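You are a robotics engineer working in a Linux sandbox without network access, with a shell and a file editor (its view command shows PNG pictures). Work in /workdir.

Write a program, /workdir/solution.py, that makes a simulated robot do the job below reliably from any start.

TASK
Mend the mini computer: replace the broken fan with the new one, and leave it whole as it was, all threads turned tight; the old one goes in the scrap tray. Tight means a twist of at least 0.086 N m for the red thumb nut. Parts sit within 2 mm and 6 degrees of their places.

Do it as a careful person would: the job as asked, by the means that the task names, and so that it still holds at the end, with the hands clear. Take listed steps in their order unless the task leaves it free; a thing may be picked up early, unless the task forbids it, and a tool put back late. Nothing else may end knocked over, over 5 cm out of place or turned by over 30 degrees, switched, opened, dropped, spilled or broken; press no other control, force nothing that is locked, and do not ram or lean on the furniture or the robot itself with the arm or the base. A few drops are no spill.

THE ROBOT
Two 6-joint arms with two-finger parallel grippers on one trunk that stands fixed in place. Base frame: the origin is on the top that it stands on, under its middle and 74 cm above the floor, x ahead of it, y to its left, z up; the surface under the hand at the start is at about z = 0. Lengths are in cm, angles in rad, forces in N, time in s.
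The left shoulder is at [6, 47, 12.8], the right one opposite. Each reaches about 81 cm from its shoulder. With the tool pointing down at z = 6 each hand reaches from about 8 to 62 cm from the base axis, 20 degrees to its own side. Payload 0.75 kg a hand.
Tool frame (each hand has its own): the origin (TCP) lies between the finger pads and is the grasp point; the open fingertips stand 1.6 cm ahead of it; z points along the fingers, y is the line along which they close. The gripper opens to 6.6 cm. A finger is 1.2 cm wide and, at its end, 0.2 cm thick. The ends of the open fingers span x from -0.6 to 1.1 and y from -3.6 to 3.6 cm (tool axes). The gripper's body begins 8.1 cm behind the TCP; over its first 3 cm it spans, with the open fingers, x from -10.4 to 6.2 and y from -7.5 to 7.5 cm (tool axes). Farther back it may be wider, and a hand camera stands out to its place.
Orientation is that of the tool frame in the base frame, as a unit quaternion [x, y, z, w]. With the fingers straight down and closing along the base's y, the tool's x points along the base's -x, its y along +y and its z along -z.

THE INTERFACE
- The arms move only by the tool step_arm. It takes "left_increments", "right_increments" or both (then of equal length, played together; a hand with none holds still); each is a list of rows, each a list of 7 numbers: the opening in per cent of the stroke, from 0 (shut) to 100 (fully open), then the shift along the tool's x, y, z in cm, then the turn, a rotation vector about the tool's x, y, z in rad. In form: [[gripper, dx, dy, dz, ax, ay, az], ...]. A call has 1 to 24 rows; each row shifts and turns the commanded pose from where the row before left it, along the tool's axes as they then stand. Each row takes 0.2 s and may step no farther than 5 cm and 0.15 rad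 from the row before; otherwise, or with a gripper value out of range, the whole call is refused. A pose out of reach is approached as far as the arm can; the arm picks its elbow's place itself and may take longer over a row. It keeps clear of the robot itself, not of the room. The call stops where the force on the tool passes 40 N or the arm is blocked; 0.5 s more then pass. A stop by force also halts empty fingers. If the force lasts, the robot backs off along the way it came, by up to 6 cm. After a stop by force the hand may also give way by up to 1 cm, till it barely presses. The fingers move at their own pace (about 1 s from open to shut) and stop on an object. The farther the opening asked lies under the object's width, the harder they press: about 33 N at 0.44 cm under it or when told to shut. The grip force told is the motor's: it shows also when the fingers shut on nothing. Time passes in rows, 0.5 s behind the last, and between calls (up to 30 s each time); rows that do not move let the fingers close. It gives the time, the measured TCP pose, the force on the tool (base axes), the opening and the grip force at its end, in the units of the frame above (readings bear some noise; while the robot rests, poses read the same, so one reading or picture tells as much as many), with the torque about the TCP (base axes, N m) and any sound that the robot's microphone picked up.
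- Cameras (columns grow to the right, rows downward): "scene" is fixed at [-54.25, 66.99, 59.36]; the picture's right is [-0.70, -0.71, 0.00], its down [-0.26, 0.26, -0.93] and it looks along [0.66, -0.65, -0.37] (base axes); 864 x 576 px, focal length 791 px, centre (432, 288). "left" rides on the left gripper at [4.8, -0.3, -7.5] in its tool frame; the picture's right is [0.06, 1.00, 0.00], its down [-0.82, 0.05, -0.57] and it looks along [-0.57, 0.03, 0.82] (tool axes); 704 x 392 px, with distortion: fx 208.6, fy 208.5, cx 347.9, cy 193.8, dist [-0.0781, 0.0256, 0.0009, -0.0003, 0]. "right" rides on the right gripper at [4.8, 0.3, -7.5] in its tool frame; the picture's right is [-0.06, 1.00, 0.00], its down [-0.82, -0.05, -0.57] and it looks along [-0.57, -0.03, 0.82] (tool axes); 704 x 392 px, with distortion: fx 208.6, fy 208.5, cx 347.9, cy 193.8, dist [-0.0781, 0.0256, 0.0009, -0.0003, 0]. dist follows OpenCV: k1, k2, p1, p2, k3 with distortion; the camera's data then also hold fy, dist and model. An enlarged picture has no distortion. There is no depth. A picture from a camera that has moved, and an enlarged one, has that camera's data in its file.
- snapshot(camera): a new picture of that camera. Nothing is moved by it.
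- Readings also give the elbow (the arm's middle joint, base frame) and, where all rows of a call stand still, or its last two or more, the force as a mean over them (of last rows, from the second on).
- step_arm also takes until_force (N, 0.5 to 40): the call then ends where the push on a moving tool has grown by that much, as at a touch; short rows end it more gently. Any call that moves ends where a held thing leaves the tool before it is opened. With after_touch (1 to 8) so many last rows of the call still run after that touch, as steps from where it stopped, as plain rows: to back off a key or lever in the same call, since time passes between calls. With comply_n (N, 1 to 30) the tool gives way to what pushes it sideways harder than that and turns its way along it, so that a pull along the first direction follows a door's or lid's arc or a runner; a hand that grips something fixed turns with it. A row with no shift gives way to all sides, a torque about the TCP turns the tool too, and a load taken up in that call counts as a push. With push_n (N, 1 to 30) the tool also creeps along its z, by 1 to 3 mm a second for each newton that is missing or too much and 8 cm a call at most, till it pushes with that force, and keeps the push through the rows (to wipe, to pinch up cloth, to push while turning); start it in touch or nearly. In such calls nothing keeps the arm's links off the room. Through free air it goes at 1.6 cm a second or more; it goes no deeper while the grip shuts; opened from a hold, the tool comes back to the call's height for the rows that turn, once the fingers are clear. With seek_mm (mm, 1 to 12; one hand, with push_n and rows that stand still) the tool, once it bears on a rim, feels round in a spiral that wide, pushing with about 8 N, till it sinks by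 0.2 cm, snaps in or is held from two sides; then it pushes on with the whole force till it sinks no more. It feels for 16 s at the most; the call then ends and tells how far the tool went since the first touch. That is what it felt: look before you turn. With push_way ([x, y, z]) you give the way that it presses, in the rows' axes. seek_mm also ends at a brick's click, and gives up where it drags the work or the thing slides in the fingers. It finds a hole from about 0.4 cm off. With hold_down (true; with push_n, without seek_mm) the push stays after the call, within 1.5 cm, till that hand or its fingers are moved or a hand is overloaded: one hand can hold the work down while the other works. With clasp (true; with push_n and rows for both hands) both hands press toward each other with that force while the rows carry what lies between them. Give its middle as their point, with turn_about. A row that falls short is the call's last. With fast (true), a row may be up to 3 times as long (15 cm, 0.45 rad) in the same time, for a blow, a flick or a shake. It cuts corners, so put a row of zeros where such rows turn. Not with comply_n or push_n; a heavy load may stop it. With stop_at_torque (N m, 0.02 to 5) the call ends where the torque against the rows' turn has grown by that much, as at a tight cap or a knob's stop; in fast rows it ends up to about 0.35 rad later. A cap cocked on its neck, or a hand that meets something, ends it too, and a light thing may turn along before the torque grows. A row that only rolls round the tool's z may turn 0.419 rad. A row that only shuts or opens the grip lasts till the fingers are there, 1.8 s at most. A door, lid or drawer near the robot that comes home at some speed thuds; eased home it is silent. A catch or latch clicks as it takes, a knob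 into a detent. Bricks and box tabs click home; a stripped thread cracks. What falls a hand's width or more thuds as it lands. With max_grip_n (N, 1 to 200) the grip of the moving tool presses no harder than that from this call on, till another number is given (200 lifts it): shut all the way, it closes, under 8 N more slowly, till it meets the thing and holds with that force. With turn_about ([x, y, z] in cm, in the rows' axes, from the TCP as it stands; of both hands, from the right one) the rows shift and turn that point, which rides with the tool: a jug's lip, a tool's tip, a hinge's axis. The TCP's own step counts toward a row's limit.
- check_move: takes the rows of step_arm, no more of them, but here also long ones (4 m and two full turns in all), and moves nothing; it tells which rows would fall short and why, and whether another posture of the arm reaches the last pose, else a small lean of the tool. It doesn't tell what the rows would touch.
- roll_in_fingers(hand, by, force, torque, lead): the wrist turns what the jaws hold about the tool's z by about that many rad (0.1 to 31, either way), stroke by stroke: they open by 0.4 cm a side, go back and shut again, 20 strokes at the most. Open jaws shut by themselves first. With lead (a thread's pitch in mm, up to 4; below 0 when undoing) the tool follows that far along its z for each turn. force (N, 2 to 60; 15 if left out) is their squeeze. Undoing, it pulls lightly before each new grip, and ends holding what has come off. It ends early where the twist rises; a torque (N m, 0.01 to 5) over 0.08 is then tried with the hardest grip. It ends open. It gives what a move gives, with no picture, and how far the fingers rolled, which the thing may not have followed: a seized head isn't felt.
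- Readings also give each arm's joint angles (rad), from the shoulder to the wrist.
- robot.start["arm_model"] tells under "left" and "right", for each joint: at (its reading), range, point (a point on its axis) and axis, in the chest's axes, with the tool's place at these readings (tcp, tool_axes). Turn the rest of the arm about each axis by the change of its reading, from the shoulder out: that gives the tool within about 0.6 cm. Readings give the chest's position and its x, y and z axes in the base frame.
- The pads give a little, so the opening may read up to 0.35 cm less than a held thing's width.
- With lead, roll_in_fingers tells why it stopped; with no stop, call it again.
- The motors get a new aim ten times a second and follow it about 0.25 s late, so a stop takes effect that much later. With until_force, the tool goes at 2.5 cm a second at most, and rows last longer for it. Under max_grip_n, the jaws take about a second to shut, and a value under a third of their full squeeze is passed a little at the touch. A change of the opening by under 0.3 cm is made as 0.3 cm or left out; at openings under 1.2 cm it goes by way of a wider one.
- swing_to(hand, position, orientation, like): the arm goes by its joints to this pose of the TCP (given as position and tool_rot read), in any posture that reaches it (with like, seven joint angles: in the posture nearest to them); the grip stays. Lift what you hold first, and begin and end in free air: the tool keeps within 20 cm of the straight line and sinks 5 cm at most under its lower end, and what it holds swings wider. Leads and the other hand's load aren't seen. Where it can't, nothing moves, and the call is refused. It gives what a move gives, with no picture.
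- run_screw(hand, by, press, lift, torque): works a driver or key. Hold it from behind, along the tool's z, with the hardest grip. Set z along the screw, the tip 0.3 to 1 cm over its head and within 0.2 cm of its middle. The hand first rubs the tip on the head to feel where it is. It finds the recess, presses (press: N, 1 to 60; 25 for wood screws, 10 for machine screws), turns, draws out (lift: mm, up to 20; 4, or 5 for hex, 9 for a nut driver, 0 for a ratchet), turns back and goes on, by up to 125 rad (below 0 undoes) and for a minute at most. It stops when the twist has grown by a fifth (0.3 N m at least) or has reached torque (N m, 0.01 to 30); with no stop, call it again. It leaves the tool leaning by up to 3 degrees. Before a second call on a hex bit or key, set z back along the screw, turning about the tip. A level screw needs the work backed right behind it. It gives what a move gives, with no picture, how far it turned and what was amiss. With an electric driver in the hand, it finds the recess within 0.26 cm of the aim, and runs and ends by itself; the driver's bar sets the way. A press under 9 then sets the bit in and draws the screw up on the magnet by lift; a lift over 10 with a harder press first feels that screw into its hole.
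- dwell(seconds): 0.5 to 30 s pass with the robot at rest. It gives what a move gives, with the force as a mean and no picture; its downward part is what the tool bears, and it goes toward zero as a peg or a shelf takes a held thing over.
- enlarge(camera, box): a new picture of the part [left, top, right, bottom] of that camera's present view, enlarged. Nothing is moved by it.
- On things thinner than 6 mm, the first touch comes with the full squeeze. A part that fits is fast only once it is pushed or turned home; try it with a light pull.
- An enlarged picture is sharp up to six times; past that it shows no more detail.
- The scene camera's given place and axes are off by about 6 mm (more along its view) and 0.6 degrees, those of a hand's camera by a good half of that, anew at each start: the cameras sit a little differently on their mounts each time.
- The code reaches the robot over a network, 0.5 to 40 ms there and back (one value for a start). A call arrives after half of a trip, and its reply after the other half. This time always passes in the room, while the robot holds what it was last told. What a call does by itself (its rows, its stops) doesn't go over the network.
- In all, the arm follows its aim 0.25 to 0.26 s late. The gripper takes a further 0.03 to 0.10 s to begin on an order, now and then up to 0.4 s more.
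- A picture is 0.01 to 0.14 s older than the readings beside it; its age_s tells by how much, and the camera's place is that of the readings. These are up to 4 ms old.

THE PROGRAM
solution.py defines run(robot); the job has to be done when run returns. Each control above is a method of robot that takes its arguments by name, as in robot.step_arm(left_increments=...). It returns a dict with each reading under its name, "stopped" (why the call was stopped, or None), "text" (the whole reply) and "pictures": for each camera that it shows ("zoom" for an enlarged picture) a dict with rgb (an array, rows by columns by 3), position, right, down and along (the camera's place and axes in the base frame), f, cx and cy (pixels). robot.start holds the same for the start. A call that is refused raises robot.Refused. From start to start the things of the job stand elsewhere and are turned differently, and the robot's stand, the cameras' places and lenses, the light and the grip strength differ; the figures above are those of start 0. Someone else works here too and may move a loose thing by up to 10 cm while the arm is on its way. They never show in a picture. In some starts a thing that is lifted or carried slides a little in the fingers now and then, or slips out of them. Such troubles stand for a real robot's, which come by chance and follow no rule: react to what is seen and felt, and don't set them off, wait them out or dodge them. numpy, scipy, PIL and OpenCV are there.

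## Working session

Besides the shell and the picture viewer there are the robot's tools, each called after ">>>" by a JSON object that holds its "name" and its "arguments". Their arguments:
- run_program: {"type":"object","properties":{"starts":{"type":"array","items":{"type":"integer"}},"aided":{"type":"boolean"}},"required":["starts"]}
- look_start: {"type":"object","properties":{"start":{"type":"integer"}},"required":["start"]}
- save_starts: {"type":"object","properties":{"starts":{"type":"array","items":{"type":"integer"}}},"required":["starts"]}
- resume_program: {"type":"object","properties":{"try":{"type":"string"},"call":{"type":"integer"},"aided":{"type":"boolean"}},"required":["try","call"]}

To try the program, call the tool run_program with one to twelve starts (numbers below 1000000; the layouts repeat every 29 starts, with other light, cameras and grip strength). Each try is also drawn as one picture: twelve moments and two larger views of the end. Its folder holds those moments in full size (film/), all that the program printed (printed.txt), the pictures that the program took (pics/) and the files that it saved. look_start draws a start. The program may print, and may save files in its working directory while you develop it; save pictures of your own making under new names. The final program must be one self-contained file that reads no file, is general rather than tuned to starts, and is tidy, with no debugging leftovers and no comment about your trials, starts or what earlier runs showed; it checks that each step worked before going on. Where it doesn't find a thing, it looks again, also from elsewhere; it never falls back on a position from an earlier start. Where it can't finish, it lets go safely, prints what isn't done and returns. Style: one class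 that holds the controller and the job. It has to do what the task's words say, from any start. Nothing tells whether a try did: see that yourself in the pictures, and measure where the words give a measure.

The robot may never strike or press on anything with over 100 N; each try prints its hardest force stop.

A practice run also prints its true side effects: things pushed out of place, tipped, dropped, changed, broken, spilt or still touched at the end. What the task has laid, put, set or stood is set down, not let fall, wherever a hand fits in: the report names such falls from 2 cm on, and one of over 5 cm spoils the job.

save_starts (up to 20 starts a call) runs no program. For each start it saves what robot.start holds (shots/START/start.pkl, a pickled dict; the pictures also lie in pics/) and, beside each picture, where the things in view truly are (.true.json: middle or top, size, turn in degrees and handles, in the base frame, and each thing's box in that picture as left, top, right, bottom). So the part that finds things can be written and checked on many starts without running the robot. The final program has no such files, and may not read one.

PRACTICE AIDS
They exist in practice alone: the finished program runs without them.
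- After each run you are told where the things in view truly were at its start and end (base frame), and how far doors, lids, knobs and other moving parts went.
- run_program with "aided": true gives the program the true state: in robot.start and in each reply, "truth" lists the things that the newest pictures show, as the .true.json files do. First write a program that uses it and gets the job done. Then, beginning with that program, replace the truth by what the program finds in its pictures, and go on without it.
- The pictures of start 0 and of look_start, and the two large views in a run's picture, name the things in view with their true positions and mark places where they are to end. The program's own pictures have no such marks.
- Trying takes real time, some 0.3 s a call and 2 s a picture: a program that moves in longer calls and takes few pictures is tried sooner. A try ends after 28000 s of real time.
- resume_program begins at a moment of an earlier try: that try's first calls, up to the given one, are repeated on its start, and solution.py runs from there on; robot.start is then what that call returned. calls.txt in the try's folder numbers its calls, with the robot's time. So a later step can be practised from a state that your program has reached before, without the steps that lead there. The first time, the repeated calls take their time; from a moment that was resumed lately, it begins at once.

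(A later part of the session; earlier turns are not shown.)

```bash
cd /workdir && cat dev/see.py
```

```text
    # ------------------------------------------------------------ cameras
    def look(self, eye, points=None):
        """A picture of a hand's or the scene's camera, enlarged around the given points if there are any."""
        if points is None:
            pic = self.robot.snapshot(camera=eye.hand)['pictures'][eye.hand]
            eye.lens = {key: value for key, value in pic.items() if key != 'rgb'}
            eye.size = np.array(np.shape(pic['rgb'])[1::-1])
        if eye is self.scene:
            turn = Rotation.from_matrix(np.transpose([eye.lens[axis] for axis in ('right', 'down', 'along')]))
            camera, fingers = pose(eye.lens['position']) @ eye.turn @ pose(turn=turn.as_rotvec()), []
        else:
            camera = self.tool(eye) @ eye.mount
            fingers = [apply(inv(eye.mount), solid) for solid in finger_solids(self.width(eye))]
        if points is not None:
            u = project(eye.lens, apply(inv(camera), points))
            low, high = np.clip(u.min(0), 0, eye.size - 40), np.clip(u.max(0), 40, eye.size)
            half = eye.size * np.clip(((high - low) / eye.size).max(), 0.19, 0.7) / 2
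            middle = np.clip((low + high) / 2, half, eye.size - half)
            box = [int(v) for v in (*(middle - half), *(middle + half))]
            pic = self.robot.enlarge(camera=eye.hand, box=box)['pictures']['zoom']
        return view_of(pic, camera, fingers)

    def past_load(self, eye, view):
        return hiding(view, [apply(inv(eye.mount) @ eye.hold, eye.held.solid)]) if eye.held else view

    def find_mount(self, arm):
        """Measure from the open fingers where the camera sits on the hand, against another background
        if need be."""
        self.jaws(arm, FULL_OPEN)
        outline, spread = finger_outline(self.width(arm)), (0.4, 0.4, 0.4, 0.003, 0.003, 0.006)
        for roll in (arm.aim[5], 1.2, -1.2, 2.4):
            self.roll(arm, roll)
            arm.mount = MOUNTS[arm.hand]
            for points, step in ((None, 0.55), (apply(self.tool(arm), block(1.5, 3.9, 0, 2.2)), 0.2)):
                view = view_of(self.look(arm, points).pic, None)
                T, share = best_of(fit(view, outline, inv(pose(shift) @ arm.mount), spread, (12, 9, 6, 4, 3, 2, 2))
                                   for shift in product((0, -step, step), repeat=3))
                arm.mount = inv(T) if share else arm.mount
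            print('mount', arm.hand, arm.mount[:3, 3].round(2), np.degrees(turn_of(inv(arm.mount) @ MOUNTS[arm.hand])).round(2), share)  #D
            keep(view, 'mount', T=inv(arm.mount), items=[(outline, inv(arm.mount))])  #D
            if share > 0.8:
                return
        raise RuntimeError(f'the {arm.hand} fingers are not to be seen')

    def gauge(self, arm):
        """Find the errors of an arm's joint readings by looking at the computer from several sides."""
        sightings, arm.doubt = [], 0.08
        for height, side, roll, lean in ((19, 0, 0, 0), (15, 0, 0, 0), (16, 4, -0.8, 0), (16, -4, 0.8, 0),
                                         (12, 0, 1.5, 0), (12, 0, -2.0, 0), (15, 0, 0, 0.6)):
            if lean and arm is self.worker:
                continue
            self.travel(arm, self.over_computer(arm, height, side, roll, lean))
            if not sightings:
                self.find_mount(arm)
            view = self.see_computer(arm, 1.2 if sightings else 6.0)
            sightings.append((self.joints(arm), arm.mount @ view.computer))
            self.pc, misfit = self.fit_offsets(arm, sightings)
            arm.doubt = 0.02
        if misfit > 2.5:
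            raise RuntimeError(f'the views of the {arm.hand} camera do not agree')
        arm.doubt, arm.pc = GAUGED, self.pc

    def over_computer(self, arm, height, side, roll, lean):
        """A tool pose that points at the computer's top, leaning at least as far as the arm's reach needs."""
        middle = level(*self.pc[:2, 3], 8, self.bearing(arm, self.pc))
        for tilt in np.arange(lean, 1.0, 0.05):
            goal = middle @ pose(turn=(0, -tilt, 0)) @ level(abs(side) / 2, side, height - 8 + 4 * tilt, roll) @ DOWN
            if not self.excess(arm, goal).any():
                break
        return goal

    def fit_offsets(self, arm, sightings):
        """Fit the joints' offsets so that all sightings show the computer level and at one place.
        Gives that pose, and the mean misfit in units of the sightings' scatter."""
        top, last = level(0, 0, 7.0), yaw_of(self.pc)

        def seen(offset):
            tops = [forward(arm, q + offset)[0] @ T @ top for q, T in sightings]
            return np.array([(*T[:2, 3], last + wrap(yaw_of(T) - last), T[2, 3] - top[2, 3], *T[:2, 2]) for T in tops])

        def misses(offset):
            found, q = seen(offset), sightings[0][0]
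            found[:, :3] -= found[:, :3].mean(0)
            tip = (forward(arm, q + offset)[0] - forward(arm, q)[0])[:3, 3]
            return np.r_[offset / 0.07, tip / 0.7, (found / (0.04, 0.04, 0.004, 0.05, 0.005, 0.005)).ravel()]
        result = least_squares(misses, arm.offset, loss='soft_l1')
        arm.offset = result.x
        x, y, yaw = np.median(seen(arm.offset)[:, :3], 0)
        print('  offsets', np.degrees(arm.offset).round(2), np.abs(result.fun[9:]).mean().round(2))  #D
        return level(x, y, 0, yaw), np.abs(result.fun[9:]).mean()

    def align_arms(self):
        """Correct each arm's turn about its shoulder, which its own views cannot show, so that both
        arms see the computer at one place."""
        left, right = self.arms
        lever = 30.0
        sweeps = [np.r_[np.cross(UP, arm.pc[:3, 3] - arm.shoulder)[:2], lever] for arm in self.arms]
        gap = np.r_[(right.pc - left.pc)[:2, 3], lever * wrap(yaw_of(right.pc) - yaw_of(left.pc))]
        for arm, turn in zip(self.arms, np.linalg.lstsq(np.c_[sweeps[0], -sweeps[1]], gap, rcond=None)[0]):
            arm.offset[0] += turn * arm.axes[0, 2]
            arm.pc = level(*arm.shoulder, turn) @ pose(-arm.shoulder) @ arm.pc
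            print('  aligned', arm.hand, np.degrees(turn).round(2), arm.pc[:2, 3], np.degrees(yaw_of(arm.pc)).round(2))  #D

    def align_scene(self):
        """Correct the scene camera's direction by where it shows the computer."""
        self.withdraw()
        seen, share = best_of(self.scan(self.scene, self.computer(True), self.computer()), 0.65)
        if share > 0.65:
            shown, true = (apply(T, (0, 0, self.stack_top())) - self.scene.lens['position'] for T in (seen, self.pc))
            self.scene.turn = pose(turn=np.cross(shown, true) / (shown @ true)) @ self.scene.turn
            print('  scene', np.degrees(turn_of(self.scene.turn)))  #D

    # ------------------------------------------------------------ the computer as it now is
    def seat(self, thing):
        """Where a thing belongs in the computer's frame."""
        below = [] if thing is self.old_fan or thing is self.new_fan else [self.new_fan, self.filter, self.guard]
        seat = level(0, 0, SINK_TOP + sum(plate.height for plate in takewhile(lambda plate: plate is not thing, below)))
        return seat if thing.stud is None else seat @ pose(thing.stud)

    def plates(self):
        """The plates that are on the studs, from the bottom up."""
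        return [thing for thing in self.things if thing.place is not None and thing.stud is None]

    def stack_top(self):
        return max([SINK_TOP] + [plate.place[2, 3] + plate.height for plate in self.plates()])

    def computer(self, case_only=False):
        """The model of the computer with all that is on it."""
        plates, top = self.plates(), self.stack_top()
        tall = studs_above(top) + [apply(nut.place, nut.solid) for nut in self.nuts if nut.place is not None]
        model = SimpleNamespace(height=CASE_TOP, parts=[(CASE, tall + [block(2.85, 2.85, CASE_TOP, top)])], cell=0.1,
                                hue=None, period=np.pi, solid=CASE_SOLID, frame=np.eye(4))
        if not plates:
            model.parts.append((SINK, tall))
        elif not case_only:
            model.height, model.cell = top, plates[-1].cell
            model.parts.insert(0, (moved(plates[-1].place, plates[-1].parts[0][0]), tall))
        return model

    # ------------------------------------------------------------ searching
    def scan(self, eye, outer, model, thing=None, heights=(0.0,)):
        """Search a camera's whole picture for the outer model resting at one of the heights, and check the
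        likely places against the full one.  Yields poses and their shares of edges."""
        view = self.past_load(eye, self.look(eye))
        keep(view, 'scan')  #D
        cell = 2.2 * outer.cell
        yaws = np.arange(0, outer.period + 0.01, 1.5 * cell / outer.solid[:, :2].max())
        for height in heights:
            guesses = [guess for guess, _ in matches(view, outer, level(18, 0, height), 42, yaws, cell, 10, 2.0)
                       if self.supported(guess) and self.vacant(thing, guess @ inv(model.frame))]
            for guess in guesses[:3]:
                yield self.confirm(eye, model, thing, guess)

    def confirm(self, eye, model, thing, guess):
        """Check a guess in an enlarged picture.  Gives the pose and its share of edges; what is not seen to
        lean is taken to lie level at the guess's height, on the line of sight."""
        view = self.past_load(eye, self.look(eye, apply(guess, model.solid * 1.2 + np.sign(model.solid))))
        turns = np.arange(12 if tilt_of(model.frame) else 1) * np.pi / 12
        T, share = best_of((locate(view, model, guess @ level(0, 0, 0, turn), 1.0, eye.doubt) for turn in turns), 0.9)
        keep(view, 'scan', T=T, items=[(p, T) for p, _ in model.parts] if T is not None else [])  #D
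        print('  scan', eye.hand, len(VIEWS) - 1, getattr(thing, 'name', 'pc'), len(turns), guess[:3, 3], round(share, 2), *((view.camera @ T)[:3, 3], np.degrees(tilt_of(view.camera @ T)).round(1)) if share else '')  #D
        if not share or (eye.doubt <= GAUGED and not self.vacant(thing, view.camera @ T @ inv(model.frame))):
            return None, 0.0
        found = view.camera @ T
        if eye.doubt > GAUGED or tilt_of(found) < LEANING:
            top = apply(found, (0, 0, model.height))
            sight = top - view.camera[:3, 3]
            top += sight * (guess[2, 3] + model.height - top[2]) / sight[2]
            found = level(*top[:2], guess[2, 3], yaw_of(found))
        return found @ inv(model.frame), share

    def scan_leaning(self, arm, plate):
        """Search around the place where a plate was lost, for one that has not come to lie flat."""
        view = self.past_load(arm, self.look(arm, apply(flat(plate.pose), block(8, 8, 0, 8))))
        found, share = best_of(((T, share) for T, share in leaning_fits(view, plate, plate.pose[:2, 3], 7)
                                if self.vacant(plate, T) and apply(T, plate.solid)[:, 2].min() > -0.6), 0.8)
        keep(view, 'lean', last=plate.pose, items=[(plate.parts[0][0], inv(view.camera) @ found)] if share else [])  #D
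        print('  leaning', len(VIEWS) - 1, round(share, 2), *(found[:3, 3], np.degrees(tilt_of(found)).round(1)) if share else '')  #D
        return found, share

    def vacant(self, thing, T):
        """Whether a part could be at that pose, for all that is known of the other things."""
        if thing is None or thing is self.tray:
            return True
        taken = [(self.pc @ other.place, other.solid) for other in self.things if other.place is not None]
        taken += [(other.pose, other.solid) for other in self.things
                  if other.pose is not None and not other.astray and other is not self.tray]
        taken += [(self.pc, CASE_SOLID), (self.pc, block(HALF, HALF, 0, SINK_TOP))]
        return room(apply(T, (0, 0, thing.height - 0.2)), taken + MAST) > 0.08

    def supported(self, T):
        """Whether a level thing at that pose would rest on the table or the computer."""
        return T[2, 3] < 1 or room(T[:3, 3], [(self.pc, CASE_SOLID if T[2, 3] < SINK_TOP else STACK_SOLID)]) < 0.5

    def viewpoints(self, arm, last):
        """Bring a camera to one place after another: around the last known pose, then all over the table."""
        if last is not None:
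            over = level(*last[:2, 3], 21, self.bearing(arm, last))
            for ahead, side in ((3, 0), (-6, 4), (10, -4)):
                self.travel(arm, over @ level(ahead, side, 0) @ DOWN)
                yield arm
        self.withdraw()
        yield self.scene
        for x, eye in product((24, 10, 37), self.arms):
            self.travel(eye, level(x, 0.35 * eye.shoulder[1], 30) @ DOWN)
            yield eye

    def find_computer(self):
        found, share = best_of((seen for eye in self.viewpoints(self.worker, self.pc)
                                for seen in self.scan(eye, self.computer(True), self.computer())), 0.65)
        if share <= 0.65:
            raise RuntimeError('the computer is not to be seen')
        self.pc, self.lost = facing(found, -1.73 if self.pc is None else yaw_of(self.pc), np.pi), False
        self.choose_worker()

    def choose_worker(self):
        self.worker, self.helper = sorted(self.arms, key=lambda arm: max(
            self.distance(arm, self.pc @ pose(stud)) for stud in STUDS))

    def sightings(self, arm, thing):
        """Possible poses of a loose thing, from one viewpoint after another.  One that is astray may have been
        moved, or have fallen on the table or the computer."""
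        fallen = thing.astray and thing is not self.tray
        for eye in self.viewpoints(arm, thing.pose):
            for face in thing.faces[:1 + fallen]:
                yield from self.scan(eye, face, face, thing, (0.0, CASE_TOP, self.stack_top())[:1 + 2 * fallen])
            if fallen and eye is arm and thing.stud is None:
                yield self.scan_leaning(arm, thing)

    def find(self, arm, thing):
        found, share = best_of(self.sightings(arm, thing), 0.78)
        if share < 0.65:
            raise RuntimeError(f'the {thing.name} is not to be seen')
        thing.pose, thing.astray = facing(found, yaw_of(thing.pose) if thing.astray else 0.0, thing.period), False
        place = facing(inv(self.pc) @ found, 0.0, thing.period)
        off = apply(place, holes_of(thing)) - apply(self.seat(thing), holes_of(thing))
        if place[2, 3] > SINK_TOP - 0.5 and np.hypot(*off[:, :2].T).max() < 0.7 and tilt_of(place) < 0.25:
            thing.pose, thing.place = None, place

    # ------------------------------------------------------------ measuring
    def see_computer(self, arm, reach=0.8, case_only=False):
        """Measure where the computer is, which should be within reach of where it was."""
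        view = self.look(arm, apply(self.pc, np.vstack([block(3 + reach, 3 + reach, 6, 9), block(5, 5, 4, 4)])))
        model, bare = self.computer(case_only), self.past_load(arm, view)
        T, share = track(bare, model, inv(view.camera) @ righted(self.pc, model.height),
                         (0.3, 0.3, 0.3, arm.doubt, arm.doubt, 0.05), (10, 8, 5, 3, 2, 2))
        if share < 0.8:
            print('  tracking', share)  #D
            T, share = best_of([(T, share), locate(bare, model, flat(self.pc), reach, arm.doubt)])
        keep(bare, 'pc', T=T, items=[(p, T) for p, _ in model.parts] if share else [])  #D
        if share < 0.6:
            self.lost = True
            raise RuntimeError('the computer is not where it was')
        self.pc, view.computer = view.camera @ T, T
        print(' pc', len(VIEWS) - 1, round(share, 2), apply(self.pc, (0, 0, 7.8)), np.degrees([yaw_of(self.pc), tilt_of(self.pc)]))  #D
        return view

    def past_studs(self, view, plate, place):
        return hiding(view, [apply(view.computer, stud) for stud in studs_above(place[2, 3] + plate.height)])

    def see_plate(self, arm, plate, reach=0.8):
        """Measure how the top plate sits on the studs; it may have sunk or tipped since it was last seen."""
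        view = self.see_computer(arm, reach, True)
        across = np.array([1, -1, 0]) / np.sqrt(2)
        guesses = [plate.place] + [
            level(0, 0, height, yaw_of(plate.place)) @ pose(turn=tip * across) for tip in (0, 0.1, -0.1, 0.2, -0.2)
            for height in np.arange(self.seat(plate)[2, 3], STUD_TOP + 0.5, 0.3)]
        T, share = best_of((track(self.past_studs(view, plate, guess), plate, view.computer @ guess,
                                  (0.2, 0.2, 0.2, 0.05, 0.05, 0.05)) for guess in guesses), 0.85)
        keep(view, 'plate', T=T, items=[(plate.parts[0][0], T)] if share else [])  #D
        if share < 0.65:
            plate.pose, plate.place, plate.astray = flat(self.pc @ plate.place), None, True
            raise RuntimeError(f'the {plate.name} is not on the studs')
        plate.place = inv(view.computer) @ T
        print(' plate', len(VIEWS) - 1, round(share, 2), (twist(inv(self.seat(plate)) @ plate.place) * MM).round(1))  #D

    def see_nut(self, arm, nut):
        """Measure how far a nut on its stud stands above its seat."""
        view, (x, y, seat) = self.see_computer(arm), self.seat(nut)[:3, 3]
        T, share = best_of((fit(view, NUT, view.computer @ level(x, y, height), (0.04, 0.04, 0.3, 0.002, 0.002, 0.002))
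                            for height in (nut.place[2, 3], *(seat + np.arange(0, 0.9, 0.2)))), 0.75)
        print('  nut', (inv(view.computer @ level(x, y, seat)) @ T)[:3, 3] if share else None, round(share, 2))  #D
        if share < 0.5:
            nut.pose, nut.place, nut.astray = flat(self.pc @ nut.place), None, True
            raise RuntimeError('a thumb nut is not on its stud')
        nut.place = level(x, y, (inv(view.computer) @ T)[2, 3])
        return nut.place[2, 3] - seat

    def see_load(self, arm, view=None):
        """Measure how the held thing lies in the fingers, where it may have slid."""
        thing = arm.held
        if not self.holds(arm, thing, arm.hold):
            raise RuntimeError(f'the {thing.name} has slipped from the fingers')
        if tilt_of(arm.hold @ DOWN) > 0.7:    # its top is turned from the camera
            return
        view = view or self.look(arm, apply(self.tool(arm) @ arm.hold, block(3.2, 3.2, 0, 1.5)))
        if thing.place is not None:
            view = self.past_studs(view, thing, thing.place)
        middle = pose((PAD, 0, TIP - thing.bite / 2))
        guesses = (inv(arm.mount) @ middle @ pose((x, 0, z), (0, turn, 0)) @ inv(middle) @ arm.hold
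                   for turn, x, z in product((0, 0.1, -0.1, 0.25, -0.25), (0, 0.3, -0.3, 0.6, -0.6), (0, 0.3)))
        T, share = best_of((track(view, thing, guess, (0.2, 0.2, 0.2, 0.06, 0.06, 0.02), (8, 6, 4, 3, 2, 2))
                            for guess in guesses), 0.8)
        keep(view, 'load', T=T, items=[(thing.parts[0][0], T)] if share else [])  #D
        if share < 0.6:
            raise RuntimeError(f'the {thing.name} is not to be seen in the fingers')
        print(' load', len(VIEWS) - 1, round(share, 2), (twist(inv(arm.hold) @ arm.mount @ T) * MM).round(1))  #D
        arm.hold = arm.mount @ T

    def see_loose(self, arm, thing, reach):
        """Measure where a loose thing lies, which should be within reach of where it was."""
        face = face_of(thing)
        half, last = max(face.solid[:, :2].max() + reach + 0.5, 3.5), thing.pose @ face.frame
        view = self.past_load(arm, self.look(arm, apply(last, block(half, half, 0, face.height))))
        T, share = locate(view, face, last, reach, arm.doubt)
        keep(view, 'loose', T=T, items=[(face.parts[0][0], T)] if T is not None else [])  #D
        print(' loose', len(VIEWS) - 1, round(share, 2), (twist(inv(last) @ view.camera @ T) * MM).round(1) if share else '')  #D
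        if share < 0.6:
            thing.astray = True
            raise RuntimeError(f'the {thing.name} is not where it was')
        thing.pose = view.camera @ T @ inv(face.frame)
        return view

    def size_up(self, arm, thing):
        """Take a first look at a loose thing.  The new fan's struts show if it is upside down, and its blades
        tell its four sides apart."""
        view, face = self.see_loose(arm, thing, 3.0), face_of(thing)
        if thing is self.new_fan and face.height < HALF:
            T = inv(view.camera) @ thing.pose @ face.frame
            marks = [(BLADES, T @ level(0, 0, 0, turn), thing.faces[0]) for turn in QUARTERS] + [(STRUTS, T, thing.faces[-1])]
            print('  marks', [round(fit(view, *mark[:2], np.full(6, 0.001), (3, 2))[1], 2) for mark in marks])  #D
            _, T, face = max(marks, key=lambda mark: fit(view, *mark[:2], np.full(6, 0.001), (3, 2))[1])
            thing.pose = view.camera @ T @ inv(face.frame)
        if tilt_of(thing.pose @ face.frame) < LEANING:
            thing.pose = righted(thing.pose @ face.frame, face.height) @ inv(face.frame)
```

```bash
cd /workdir && cat dev/job.py
```

```text
    # ------------------------------------------------------------ loose things
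    def holds(self, arm, thing, hold):
        return -0.45 < self.width(arm) - span(thing, hold) < 0.1

    def close_on(self, arm, thing, where, force=HARDEST):
        """Shut the fingers on a thing that is at that pose."""
        hold = inv(self.tool(arm)) @ where
        self.jaws(arm, 0, max_grip_n=force)
        print('  shut', self.width(arm), self.now[arm.hand + '_finger_force'], (hold[:3, 3] * 10).round(1))  #D
        if not self.holds(arm, thing, hold):
            raise RuntimeError(f'the fingers missed the {thing.name}')
        hold[1, 3] = 0
        arm.held, arm.hold, thing.pose = thing, hold, None

    def let_go(self, arm):
        arm.held = None
        self.jaws(arm, min(self.width(arm) + 1.3, FULL_OPEN))

    def best_grip(self, arm, thing):
        """The tool's pose in the frame of a loose thing: square to its top if there is room, else such that it
        can be put down upright; unlike those that have missed it; and for a plate that is to be fitted, such
        as suits the computer too."""
        face, fitting = face_of(thing), thing.stud is None and thing is not self.old_fan and arm is self.worker

        def merit(grip):
            goal, hold = thing.pose @ grip, inv(grip)
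            value = (self.ease(arm, goal, span(thing, hold), thing) - 3 * askew(hold) - 3 * landing(thing, hold)[0]
                     - 2 * sum(np.linalg.norm(turn_of(inv(missed) @ goal)) < 0.2 for missed in thing.missed))
            if fitting and not askew(hold):
                value += (grip[:3, 0] @ thing.binding > 0) + self.comfort(arm, self.pc @ self.seat(thing) @ grip)
            return value
        return max((grip_on(face, yaw, thing.binding * (fitting and not pitch and face is thing.faces[0]), pitch)
                    for yaw, pitch in product(face.yaws, (0, 0.3, -0.3, -0.55, PITCHES[1]))), key=merit)

    def go_for(self, arm, thing, back):
        """Open the hand for the best grip on a loose thing and bring it that far short of it.  Gives the grip."""
        grip = self.best_grip(arm, thing)
        print('  grip tilt', np.degrees(tilt_of(thing.pose)).round(1), 'hold', np.degrees(tilt_of(grip @ DOWN)).round(), 'tool', np.degrees(tilt_of(thing.pose @ grip @ DOWN)).round(), span(thing, inv(grip)), round(self.ease(arm, thing.pose @ grip, span(thing, inv(grip)), thing), 2), round(self.comfort(arm, thing.pose @ grip), 2))  #D
        self.jaws(arm, min(span(thing, inv(grip)) + 1.6, FULL_OPEN))
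        thing.missed.append(thing.pose @ grip)
        self.travel(arm, thing.pose @ grip @ level(0, 0, -back))
        return grip

    def pick_up(self, arm, thing):
        self.go_for(arm, thing, CLEAR - 2)
        thing.missed.pop()
        self.size_up(arm, thing)
        grip = self.go_for(arm, thing, 3.5)
        self.see_loose(arm, thing, 1.0)
        self.settle(arm, thing.pose @ grip @ level(0, 0, -1.5), 0.3, 0.3)
        self.see_loose(arm, thing, 0.5)
        self.settle(arm, thing.pose @ grip, 0.12, 0.1)
        self.close_on(arm, thing, thing.pose)
        thing.missed.clear()
        self.rise(arm, self.aimed(arm)[2, 3] + 2.5)
        self.see_load(arm)

    def lay(self, arm, spots, but=None):
        """Put the held thing down on the easiest of those level frames, as nearly upright as it can be."""
        thing, (_, tipped, rest) = arm.held, landing(arm.held, arm.hold)
        spot = max(spots, key=lambda T: self.ease(arm, T @ tipped @ inv(arm.hold), self.width(arm), but))
        print('  lay', spot[:2, 3], np.degrees([tilt_of(tipped), tilt_of(rest), tilt_of(tipped @ inv(arm.hold) @ DOWN)]).round(), round(self.ease(arm, spot @ tipped @ inv(arm.hold), self.width(arm), but), 2))  #D
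        self.travel(arm, level(0, 0, 3.5) @ spot @ tipped @ inv(arm.hold))
        with suppress(RuntimeError):
            self.see_load(arm)
        goal = spot @ tipped @ inv(arm.hold)
        self.move(arm, level(0, 0, 1.5) @ goal, 0.7)
        self.settle(arm, level(0, 0, 1.2) @ goal, 0.3, 0.3)
        self.move(arm, level(0, 0, -0.4) @ goal, 0.15)
        for _ in range(3):
            if (self.tool(arm) - goal)[2, 3] > 0.25:
                self.dip(arm, 0.4)
        print('  down', (twist(inv(goal) @ self.tool(arm)) * MM).round(1), self.lift(arm))  #D
        if (self.tool(arm) - goal)[2, 3] > 0.6 or not self.holds(arm, thing, arm.hold):
            self.fixtures.append((spot, block(3, 3, 0, 2)))
            raise RuntimeError(f'the {thing.name} did not get down to its spot')
        thing.pose = spot @ rest
        self.let_go(arm)
        self.rise(arm, goal[2, 3] + 4.5)

    def set_down(self, arm, shared=False):
        """Put the held thing on a free spot of the table."""
        spot = self.free_spot(shared)
        self.lay(arm, [spot @ level(0, 0, 0, yaw) for yaw in TWELFTHS])

    def arm_for(self, spot, rather):
        """That arm if it reaches the spot, else the nearer one."""
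        return min(self.arms, key=lambda arm: max(self.distance(arm, spot), 56.5) - 0.5 * (arm is rather))

    def fetch(self, arm, thing):
        """Get a loose thing square into that hand.  What the other hand alone reaches, and what cannot be
        taken the right way as it lies, is first set down on a free spot."""
        for _ in range(10):
            holder = arm if arm.held is thing else self.other(arm)
            if holder.held is not thing:
                self.pick_up(self.arm_for(thing.pose, arm), thing)
            elif holder is not arm or askew(arm.hold):
                self.set_down(holder, shared=holder is self.helper or arm is self.helper)
            else:
                return
        raise RuntimeError(f'the {thing.name} is not to be taken the right way')

    # ------------------------------------------------------------ holding the computer down
    def plan_hold(self, plate):
        """Choose the worker's grip on a plate together with the point, bearing and roll at which the helper
        presses on the case: clear of everything, and so that a pull on the plate cannot tip the case."""
        spots = np.array([(x, y, CASE_TOP) for x, y in product(np.arange(-4.8, 4.9, 0.6), repeat=2)
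                          if max(abs(x), abs(y)) > 3.5])
        edge = CASE_SOLID.max(0)[:2]
        pull = np.min([((CASE_WEIGHT + HOLD_FORCE) * edge - s * HOLD_FORCE * spots[:, :2])
                       / (edge - s * plate.binding[:2]) for s in (1, -1)], (0, 2))
        spots, pull = apply(self.pc, spots[pull > 20]), pull[pull > 20]
        grips = [grip_on(plate, yaw, plate.binding) for yaw in QUARTERS]
        tools = [self.pc @ plate.place @ grip for grip in grips]
        choices = [(grip, tool, self.comfort(self.worker, tool)) for grip, tool in zip(grips, tools)]
        swept = [np.vstack([solid, solid - (0, 0, 8)]) for solid in hand_solids(5.5)]
        hand, best = hand_points(0), (-np.inf,)
        doubt = 0.07 * np.linalg.norm(hand - (PAD, 0, TIP), axis=1)
        for spin, roll in product(np.arange(-0.8, 0.81, 0.2), (0, 0.5, -0.5)):
            bearing = self.bearing(self.helper, self.pc) + spin
            path = np.array([apply(pressing((0, 0, 0), bearing, roll, back), hand) for back in (0, 0.4, 1)])
            fixed = np.array([self.room_over_case(path + spot, doubt > 0.35) for spot in spots])
            for k, (grip, tool, comfort) in product(np.nonzero(fixed > 0.2)[0], choices):
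                bound = 0.5 * min(pull[k], 28) + 0.05 * pull[k] - abs(spin) - abs(roll) + comfort
                if bound + 10 * min(fixed[k], 0.8) + 1.5 > best[0]:
                    gap = min(fixed[k], (room(path + spots[k], [(tool, solid) for solid in swept]) - doubt).min())
                    merit = bound + 10 * min(gap, 0.8) + min(gap, 1.5)
                    if merit > best[0]:
                        best = (merit, grip, spots[k], bearing, roll)
                        note = (apply(inv(self.pc), spots[k]).round(1), 'spin', round(spin, 1), 'roll', roll, 'gap', round(gap, 2), 'fixed', fixed[k].round(2), 'pull', pull[k].round(1), round(yaw_of(grip @ DOWN), 2), round(comfort, 2))  #D
        if len(best) == 1:
            raise RuntimeError('there is no room to hold the computer down')
        print('  plan', *note)  #D
        return best[1:]

    def room_over_case(self, points, body):
        """The room that points of the pressing hand have; only those of its body must clear the case.
        Whatever stands behind the computer is given a wide berth."""
        behind = apply(self.pc, CASE_SOLID)[:, 0].max() + 2 + 0.5 * points[..., 2] - points[..., 0]
        return min(room(points[:, body], [(self.pc, CASE_SOLID)]).min(), room(points, MAST).min() - 4,
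                   room(points, self.obstacles([STACK_SOLID])).min(), behind.min())

    def hold_down(self, *press):
        """Press on the case with the helper's shut fingers, the wrist bent back to keep the hand low."""
        arm, point, outset = self.helper, press[0], pressing(*press, 1)
        wrist = pose(apply(outset, WRIST))
        self.jaws(arm, 0, max_grip_n=8)
        self.cross(arm, level(*wrist[:2, 3], 19, self.bearing(arm, wrist)) @ DOWN)
        arm.parked, self.way_back = False, [arm.aim]
        self.swing(arm, self.aim_for(arm, outset, np.r_[arm.aim[:3], 0, -0.8, 0]))
        for back in (0.6, 0.2):
            self.way_back.append(arm.aim)
            self.move(arm, pressing(*press, back), 1.0)
        self.settle(arm, pressing(*press, 0.15), 0.25, 0.3)
        self.way_back.append(arm.aim)
        goal, force = level(0, 0, -0.4) @ pressing(*press, 0), 0.0
        self.move(arm, goal, 0.3)
        for _ in range(14):
            goal[:2, 3] -= 0.7 * (apply(self.tool(arm), (TIP_NEAR, 0, TIP)) - point)[:2]
            force += np.clip(HOLD_FORCE - self.lift(arm), 2, 5)
            q = self.aim_for(arm, goal)
            self.glide(arm, q - force * give(arm, q, point)[0], 3)
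            print('  press', (apply(self.tool(arm), (TIP_NEAR, 0, TIP)) - point).round(2), self.now[arm.hand + '_ft_force'], self.lift(arm))  #D
            if self.lift(arm) > HOLD_FORCE - 1.5 or np.linalg.norm(self.now[arm.hand + '_ft_force']) > HOLD_FORCE + 1.5:
                return
        raise RuntimeError('the computer is not held down')

    def let_up(self):
        while len(self.way_back) > 1:
            self.glide(self.helper, self.way_back.pop(), 10)
        if self.way_back:
            self.swing(self.helper, self.way_back[0])
            self.way_back = []

    # ------------------------------------------------------------ on the studs
    def on_studs(self, thing, height):
        """A thing's place at that height.  A plate is kept a little lower at the stud on which it binds,
        so that it binds there alone."""
        if thing.stud is not None:
            return level(*thing.stud[:2], height)
        tip = 0.028 * np.clip((height - self.seat(thing)[2, 3]) / 0.8, 0, 1)
        pivot = thing.binding + (0, 0, thing.height / 2)
        return pose(pivot + (0, 0, height), tip * np.cross(UP, thing.binding) / np.hypot(2, 2)) @ pose(-pivot)

    def see_both(self):
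        """Where the thing in the worker's hand is in the computer's frame, from one picture of both."""
        arm = self.worker
        view = self.see_computer(arm, case_only=arm.held.place is not None)
        self.see_load(arm, view)
        return inv(arm.mount @ view.computer) @ arm.hold

    def take_plate(self, plate, grip):
        """Grip the top plate on the studs, leaning as it leans if the arm reaches so far."""
        arm = self.worker

        def tool_at(above):
            goal = level(0, 0, above) @ self.pc @ plate.place @ grip
            return righted(goal @ DOWN, -TIP) @ DOWN if self.excess(arm, goal).any() else goal
        self.jaws(arm, FULL_OPEN)
        self.travel(arm, tool_at(STUD_TOP + 1 - plate.place[2, 3]))
        self.see_plate(arm, plate, 1.5)
        self.move(arm, tool_at(0.8), 0.5)
        self.settle(arm, tool_at(0.5), 0.2, 0.2)
        self.see_plate(arm, plate)
        self.settle(arm, tool_at(0), 0.1, 0.07)
        self.close_on(arm, plate, self.pc @ plate.place)

    def slide(self, plate, end, most):
        """Work the held plate along the studs to a height, step by step, steering it by sight.
        Tells whether it got there with that force at most and without lifting the case."""
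        arm, plate.place = self.worker, self.see_both()
        rest, first, caught, seat = self.pc, arm.hold, -np.inf, self.seat(plate)[2, 3]
        way, fix, pull = np.sign(end - seat - 0.1), np.zeros(6), 0.0
        for _ in range(40):
            height = max(apply(plate.place, plate.binding)[2] + 0.4 * way, seat - 0.15)
            goal = self.pc @ self.on_studs(plate, height) @ inv(arm.hold)
            q = self.aim_for(arm, nudge(goal, fix))
            turns, soft = give(arm, q, apply(self.pc, plate.binding + (0, 0, height)))
            self.heave(arm, q, turns, pull)
            miss = twist(inv(goal) @ self.tool(arm))
            fix -= miss * (0.5, 0.5, 0, 0.5, 0.5, 0.5)
            print('  torques', ((arm.aim - self.joints(arm)) * STIFFNESS).round(1), 'lever', (turns * STIFFNESS).round(2), self.now.get(arm.hand + '_mean force'), self.now[arm.hand + '_wrist_torque'], 'fix', (fix * MM).round(1))  #D
            pull, before = min(pull + miss[2] / soft, 45.0), arm.hold
            plate.place = self.see_both()
            print('  slide', round(pull, 1), 'lift', self.lift(arm), 'studs', apply(plate.place, STUDS)[:, 2].round(2), (twist(plate.place) * MM).round(1), 'miss', (miss * MM).round(1), 'pivot', (twist(inv(first) @ arm.hold) * MM).round(1), 'case', (twist(inv(rest) @ self.pc) * MM).round(1))  #D
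            if way * (end - apply(plate.place, STUDS)[:, 2].min()) < 0.04:
                return True
            # Where the plate keeps tipping in the fingers at one place, the other stud holds it back.
            if way * (inv(before) @ arm.hold)[2, :3] @ plate.binding > 0.05:
                reached = way * apply(plate.place, -plate.binding)[2]
                if reached < caught + 0.25:
                    plate.binding = -plate.binding
                    raise RuntimeError(f'the {plate.name} binds on the other stud')
                caught, pull = reached, np.clip(pull, -6, 6)
            elif tilt_of(inv(first) @ arm.hold) > 0.17:
                raise RuntimeError(f'the {plate.name} has tipped in the fingers')
            lifted = tilt_of(inv(rest) @ self.pc) > 0.03 or (self.pc - rest)[2, 3] > 0.3
            if lifted or max(-way * self.lift(arm), way * pull / 1.7) > most:
                break
        return False

    def lift_off(self, plate):
        """Draw the top plate off the studs; where it sits tight, the helper holds the computer down."""
        grip, *press = self.plan_hold(plate)
        self.take_plate(plate, grip)
        if plate is self.old_fan or not self.slide(plate, STUD_TOP + 0.3, 7):
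            self.relax(self.worker)
            self.hold_down(*press)
            if not self.slide(plate, STUD_TOP + 0.3, 32):
                raise RuntimeError(f'the {plate.name} does not come off')
        plate.place = None
        self.rise(self.worker, CLEAR)
        self.let_up()

    def put_on(self, thing):
        """Bring the held thing over the studs and let their tips into it, hunting about where it is blocked."""
        arm = self.worker
        holes, depth = holes_of(thing), 0.06 if thing.stud is None else 0.15
        if thing.stud is not None:
            arm.hold = arm.hold @ level(0, 0, 0, yaw_of(self.pc @ inv(arm.hold) @ DOWN) - self.bearing(arm, self.pc))

        def tool_at(height):
            return self.pc @ self.on_studs(thing, height) @ inv(arm.hold)
        self.travel(arm, tool_at(STUD_TOP + 3) @ pose((-3.5, 0, 0)))
        self.see_computer(arm, 1.5)
        for outward, sideways in HUNT:
            self.move(arm, self.drawn_in(arm, tool_at(STUD_TOP + 1.2)), 0.7)
            self.settle(arm, tool_at(STUD_TOP + 0.7), 0.15, 0.25)
            self.see_both()
            aside = pose(apply(level(0, 0, 0, self.bearing(arm, self.pc)), (outward, sideways, 0)))
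            q = self.aim_for(arm, aside @ tool_at(STUD_TOP)) + arm.offset
            q[1] += 0.45 / forward(arm, q)[1][2, 1]
            self.settle(arm, forward(arm, q)[0], 0.06, 0.25)
            self.dip(arm, 1.3)
            self.shake(arm, self.lowered(arm, -0.3), 0.5, 8)
            place = self.see_both()
            off = apply(place, holes) - apply(self.on_studs(thing, STUD_TOP), holes)
            print('  dipped', (off * 10).round(1).tolist(), self.lift(arm))  #D
            if off[:, 2].min() < -depth and np.hypot(off[:, 0], off[:, 1]).max() < 0.15:
                thing.place = place
                return
        raise RuntimeError(f'the {thing.name} does not go onto the studs')

    # ------------------------------------------------------------ the nuts
    def over_nut(self, nut, roll, above=0.0):
        """The tool's pose in line with a nut on its stud, the wrist rolled to that angle."""
        goal = self.pc @ level(*nut.stud[:2], nut.place[2, 3] + above) @ grip_on(nut, 0) @ pose((PAD, 0, 0))
        return goal @ level(0, 0, 0, self.aim_for(self.worker, goal)[5] - roll)

    def approach_nut(self, nut):
        arm = self.worker
        arm.held = None
        self.jaws(arm, 2 * NUT_RADIUS + 1.3)
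        self.travel(arm, self.over_nut(nut, 0, 2.5))
        self.see_computer(arm, 1.5)
        self.settle(arm, self.over_nut(nut, 0, 1.4), 0.25, 0.3)

    def take_nut(self, nut, roll, force):
        """Grip a nut on its stud with the wrist rolled to that angle.  Gives its height over its seat."""
        arm = self.worker
        self.roll(arm, roll)
        rise = self.see_nut(arm, nut)
        goal = self.over_nut(nut, roll)
        miss = twist(inv(goal) @ self.tool(arm))
        if np.hypot(*miss[:2]) > 0.09 or abs(miss[2]) > 0.18:
            self.settle(arm, goal, 0.1, 0.18)
        self.close_on(arm, nut, self.pc @ nut.place, force)
        return rise

    def draws_off(self, nut):
        """Tell by a light pull whether the held nut is free of the thread, and if so lift it off."""
        arm, before = self.worker, self.tool(self.worker)[2, 3]
        self.dip(arm, -1.6)
        print('  pull', round(self.tool(arm)[2, 3] - before, 2), self.lift(arm))  #D
        if self.tool(arm)[2, 3] - before < max(0.25, -0.07 * self.lift(arm)):
            self.dip(arm, 1.6)
            return False
        nut.place = None
        self.rise(arm, CLEAR)
        self.see_load(arm)
        return True

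    def unscrew(self, nut):
        """Undo a nut stroke by stroke, till it stands at the thread's end and comes off."""
        arm, rise = self.worker, 0.0
        self.approach_nut(nut)
        for stroke in range(14):
            last, rise = rise, self.take_nut(nut, -ROLL, LIGHT if stroke else HARDEST)
            self.roll(arm, ROLL)
            if (rise > THREAD - 0.04 or THREAD - 0.12 < rise < last + 0.035) and self.draws_off(nut):
                return
            self.let_go(arm)
        raise RuntimeError('a thumb nut does not come off')

    def run_down(self, nut):
        """Spin a nut down its thread with a light grip till it is near its seat."""
        arm = self.worker
        for _ in range(12):
            if self.take_nut(nut, ROLL, LIGHT) < 0.11:
                return self.let_go(arm)
            self.dip(arm, 0.4)
            self.roll(arm, -ROLL)
            self.dip(arm, -0.4)
            self.let_go(arm)
        raise RuntimeError('a thumb nut does not go down its thread')

    def turn_on(self, angle):
        """Roll the worker's wrist the tightening way.  Gives the torque against it, friction included."""
        arm = self.worker
        self.play(arm, [arm.aim - angle * np.eye(6)[5]] * 2)
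        return -forward(arm, self.joints(arm))[0][:3, 2] @ self.now[arm.hand + '_wrist_torque']

    def tighten(self, nut):
        """Turn a nut that is near its seat in small steps till its twist is well over what is asked."""
        arm = self.worker
        self.roll(arm, ROLL)
        friction = np.mean([self.turn_on(0.12) for _ in range(10)][1:])
        print('  friction', round(friction, 3))  #D
        for _ in range(4):
            rise = self.take_nut(nut, ROLL, HARDEST)
            twists, tight = [0.0], False
            while arm.aim[5] > 0.25 - ROLL and not tight:
                twists.append(self.turn_on(0.08 if twists[-1] > 0.05 else 0.25) - friction)
                tight = np.mean(twists[-2:]) > 1.9 * TIGHT or min(twists[-7:]) > 1.2 * TIGHT
            print('  twists', np.round(twists, 2), self.width(arm))  #D
            self.let_go(arm)
            if tight and min(self.see_nut(arm, nut), rise - 0.04) < 0.16:
                print(f'Thumb nut tightened to about {np.mean(twists[-2:]):.2f} N m.')
                return
            if tight:
                self.unscrew(nut)
                raise RuntimeError('a thumb nut had jammed above its seat')
        self.take_nut(nut, 0, HARDEST)
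        if self.draws_off(nut):               # upside down, it slides over the thread
            arm.hold = arm.hold @ nut.faces[-1].frame
        raise RuntimeError('a thumb nut does not get tight')

    # ------------------------------------------------------------ the steps
    def survey(self):
        if self.pc is None:
            self.find_computer()
        for arm in (self.helper, self.worker):
            if arm.pc is None:
                self.gauge(arm)
        self.align_arms()
        self.pc = self.worker.pc
        self.choose_worker()
        self.align_scene()
        for thing in (self.tray, self.new_fan):
            if thing.pose is None:
                self.find(self.helper, thing)

    def take_off(self, thing):
        """Take the top thing off the studs and stand it on the table."""
        if thing.place is not None:
            (self.lift_off if thing.stud is None else self.unscrew)(thing)
            self.set_down(self.worker)

    def scrap(self, fan):
        """Take the fan off the studs and lay it in the tray."""
        def inside():
            return fan.pose is not None and (np.abs(apply(inv(self.tray.pose), fan.pose[:3, 3])) < (2.7, 3.7, 1.3)).all()
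        if inside():
            return
        if fan.place is not None:
            self.lift_off(fan)
        arm = self.arm_for(self.tray.pose, self.worker)
        self.fetch(arm, fan)
        self.travel(arm, level(*self.tray.pose[:2, 3], 22, self.bearing(arm, self.tray.pose)) @ level(3.5, 0, 0) @ DOWN)
        self.see_loose(arm, self.tray, 3.0)
        turn = yaw_of(inv(arm.hold) @ DOWN)
        self.lay(arm, [flat(self.tray.pose, TRAY_FLOOR) @ level(0, 0, 0, yaw - turn) for yaw in (0, np.pi)], self.tray)
        self.rise(arm, 20)
        self.see_loose(arm, fan, 1.0)
        self.see_loose(arm, self.tray, 1.0)
        if not inside():
            raise RuntimeError(f'the {fan.name} is not in the tray')

    def fit_plate(self, plate):
        arm, seat = self.worker, self.seat(plate)
        if plate.place is None:
            self.fetch(arm, plate)
            self.put_on(plate)
        else:
            self.take_plate(plate, max((grip_on(plate, yaw, plate.binding) for yaw in QUARTERS),
                                       key=lambda grip: self.comfort(arm, self.pc @ plate.place @ grip)))
        if not self.slide(plate, seat[2, 3], 32) and apply(plate.place, STUDS)[:, 2].min() > STUD_TOP - 0.15:
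            plate.place = None
            raise RuntimeError(f'the {plate.name} does not go down the studs')
        self.relax(arm)
        self.let_go(arm)
        self.rise(arm, 11)
        self.see_plate(arm, plate)
        off = apply(plate.place, STUDS) - apply(seat, STUDS)
        if np.abs(off).max() > 0.14:
            plate.binding = STUDS[off[:, 2].argmax()] if np.ptp(off[:, 2]) > 0.1 else plate.binding
            raise RuntimeError(f'the {plate.name} is not home')
        plate.place = seat

    def screw_on(self, nut):
        arm = self.worker
        if nut.place is None:
            self.fetch(arm, nut)
            self.put_on(nut)
            self.relax(arm)
            self.let_go(arm)
        self.approach_nut(nut)
        try:
            self.run_down(nut)
        except RuntimeError as trouble:       # as when the nut meets its seat in the middle of a stroke
            print('Trouble:', trouble)
            if nut.place is None or self.lost:
                raise
            self.approach_nut(nut)
        self.tighten(nut)

    def withdraw(self):
        for arm in self.arms:
            self.park(arm)

    # ------------------------------------------------------------ the job
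    def free_hands(self):
        """Stop all pushing, let go of what sits on the studs, note what has slipped out, and rise."""
        for arm in (self.worker, self.helper):
            if arm is self.helper:
                self.let_up()
            if arm.parked:
                continue
            thing = arm.held
            self.relax(arm)
            if thing is None or thing.place is not None:
                self.let_go(arm)
            elif not self.holds(arm, thing, arm.hold):
                thing.pose, thing.astray = flat(self.tool(arm) @ arm.hold), True
                self.let_go(arm)
            self.rise(arm, CLEAR)

    def regain(self):
        """After a step went wrong: free the hands, look for what has been moved or dropped, and put on
        the table what has come to rest on or against the computer."""
        self.free_hands()
        if self.lost:
            self.find_computer()
        for thing in self.things:
            if thing.astray:
                self.find(self.arm_for(thing.pose, self.worker), thing)
        for arm in self.arms:
            if arm.held is not None:
                self.set_down(arm, shared=arm is self.helper or arm.held is self.old_fan)
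        fallen = [thing for thing in self.things if thing.pose is not None and thing is not self.tray
                  and apply(thing.pose, thing.solid)[:, 2].max() > 2.8]
        for thing in sorted(fallen, key=lambda thing: -thing.pose[2, 3]):
            arm = self.arm_for(thing.pose, self.worker)
            self.pick_up(arm, thing)
            self.set_down(arm, shared=arm is self.helper)

    def attempt(self, step, things):
        """Do a step, trying again from wherever a failed try has left things.  Tells whether it is done."""
        for tries in range(10):
            try:
                if tries:
                    self.regain()
                step(*things)
                return True
            except (RuntimeError, self.robot.Refused) as trouble:
                print('Trouble:', trouble)
                fail(self, trouble)  #D
        return False

    def give_up(self):
        """Set down what the hands hold and take them away."""
        with suppress(RuntimeError, self.robot.Refused):
            self.free_hands()
        for arm in self.arms:
            with suppress(RuntimeError, self.robot.Refused):
                if arm.held is not None:
                    self.set_down(arm, shared=arm is self.helper)
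                self.park(arm)

    def mend(self):
        first, second = self.nuts
        steps = [('find the things', self.survey),
                 ('undo the first nut', self.take_off, first),
                 ('undo the second nut', self.take_off, second),
                 ('take off the guard', self.take_off, self.guard),
                 ('take off the filter', self.take_off, self.filter),
                 ('scrap the broken fan', self.scrap, self.old_fan),
                 ('fit the new fan', self.fit_plate, self.new_fan),
                 ('fit the filter', self.fit_plate, self.filter),
                 ('fit the guard', self.fit_plate, self.guard),
                 ('screw on the first nut', self.screw_on, first),
                 ('screw on the second nut', self.screw_on, second),
                 ('withdraw the hands', self.withdraw)]
        for done, (_, step, *things) in enumerate(steps):
            if not begin(self, done, steps[done][0]): continue  #D
            if not self.attempt(step, things):
                self.give_up()
                print('Not done:', '; '.join(name for name, *_ in steps[done:]))
                return
        print('The computer is mended.')


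def run(robot):
    Mender(robot).mend()
```

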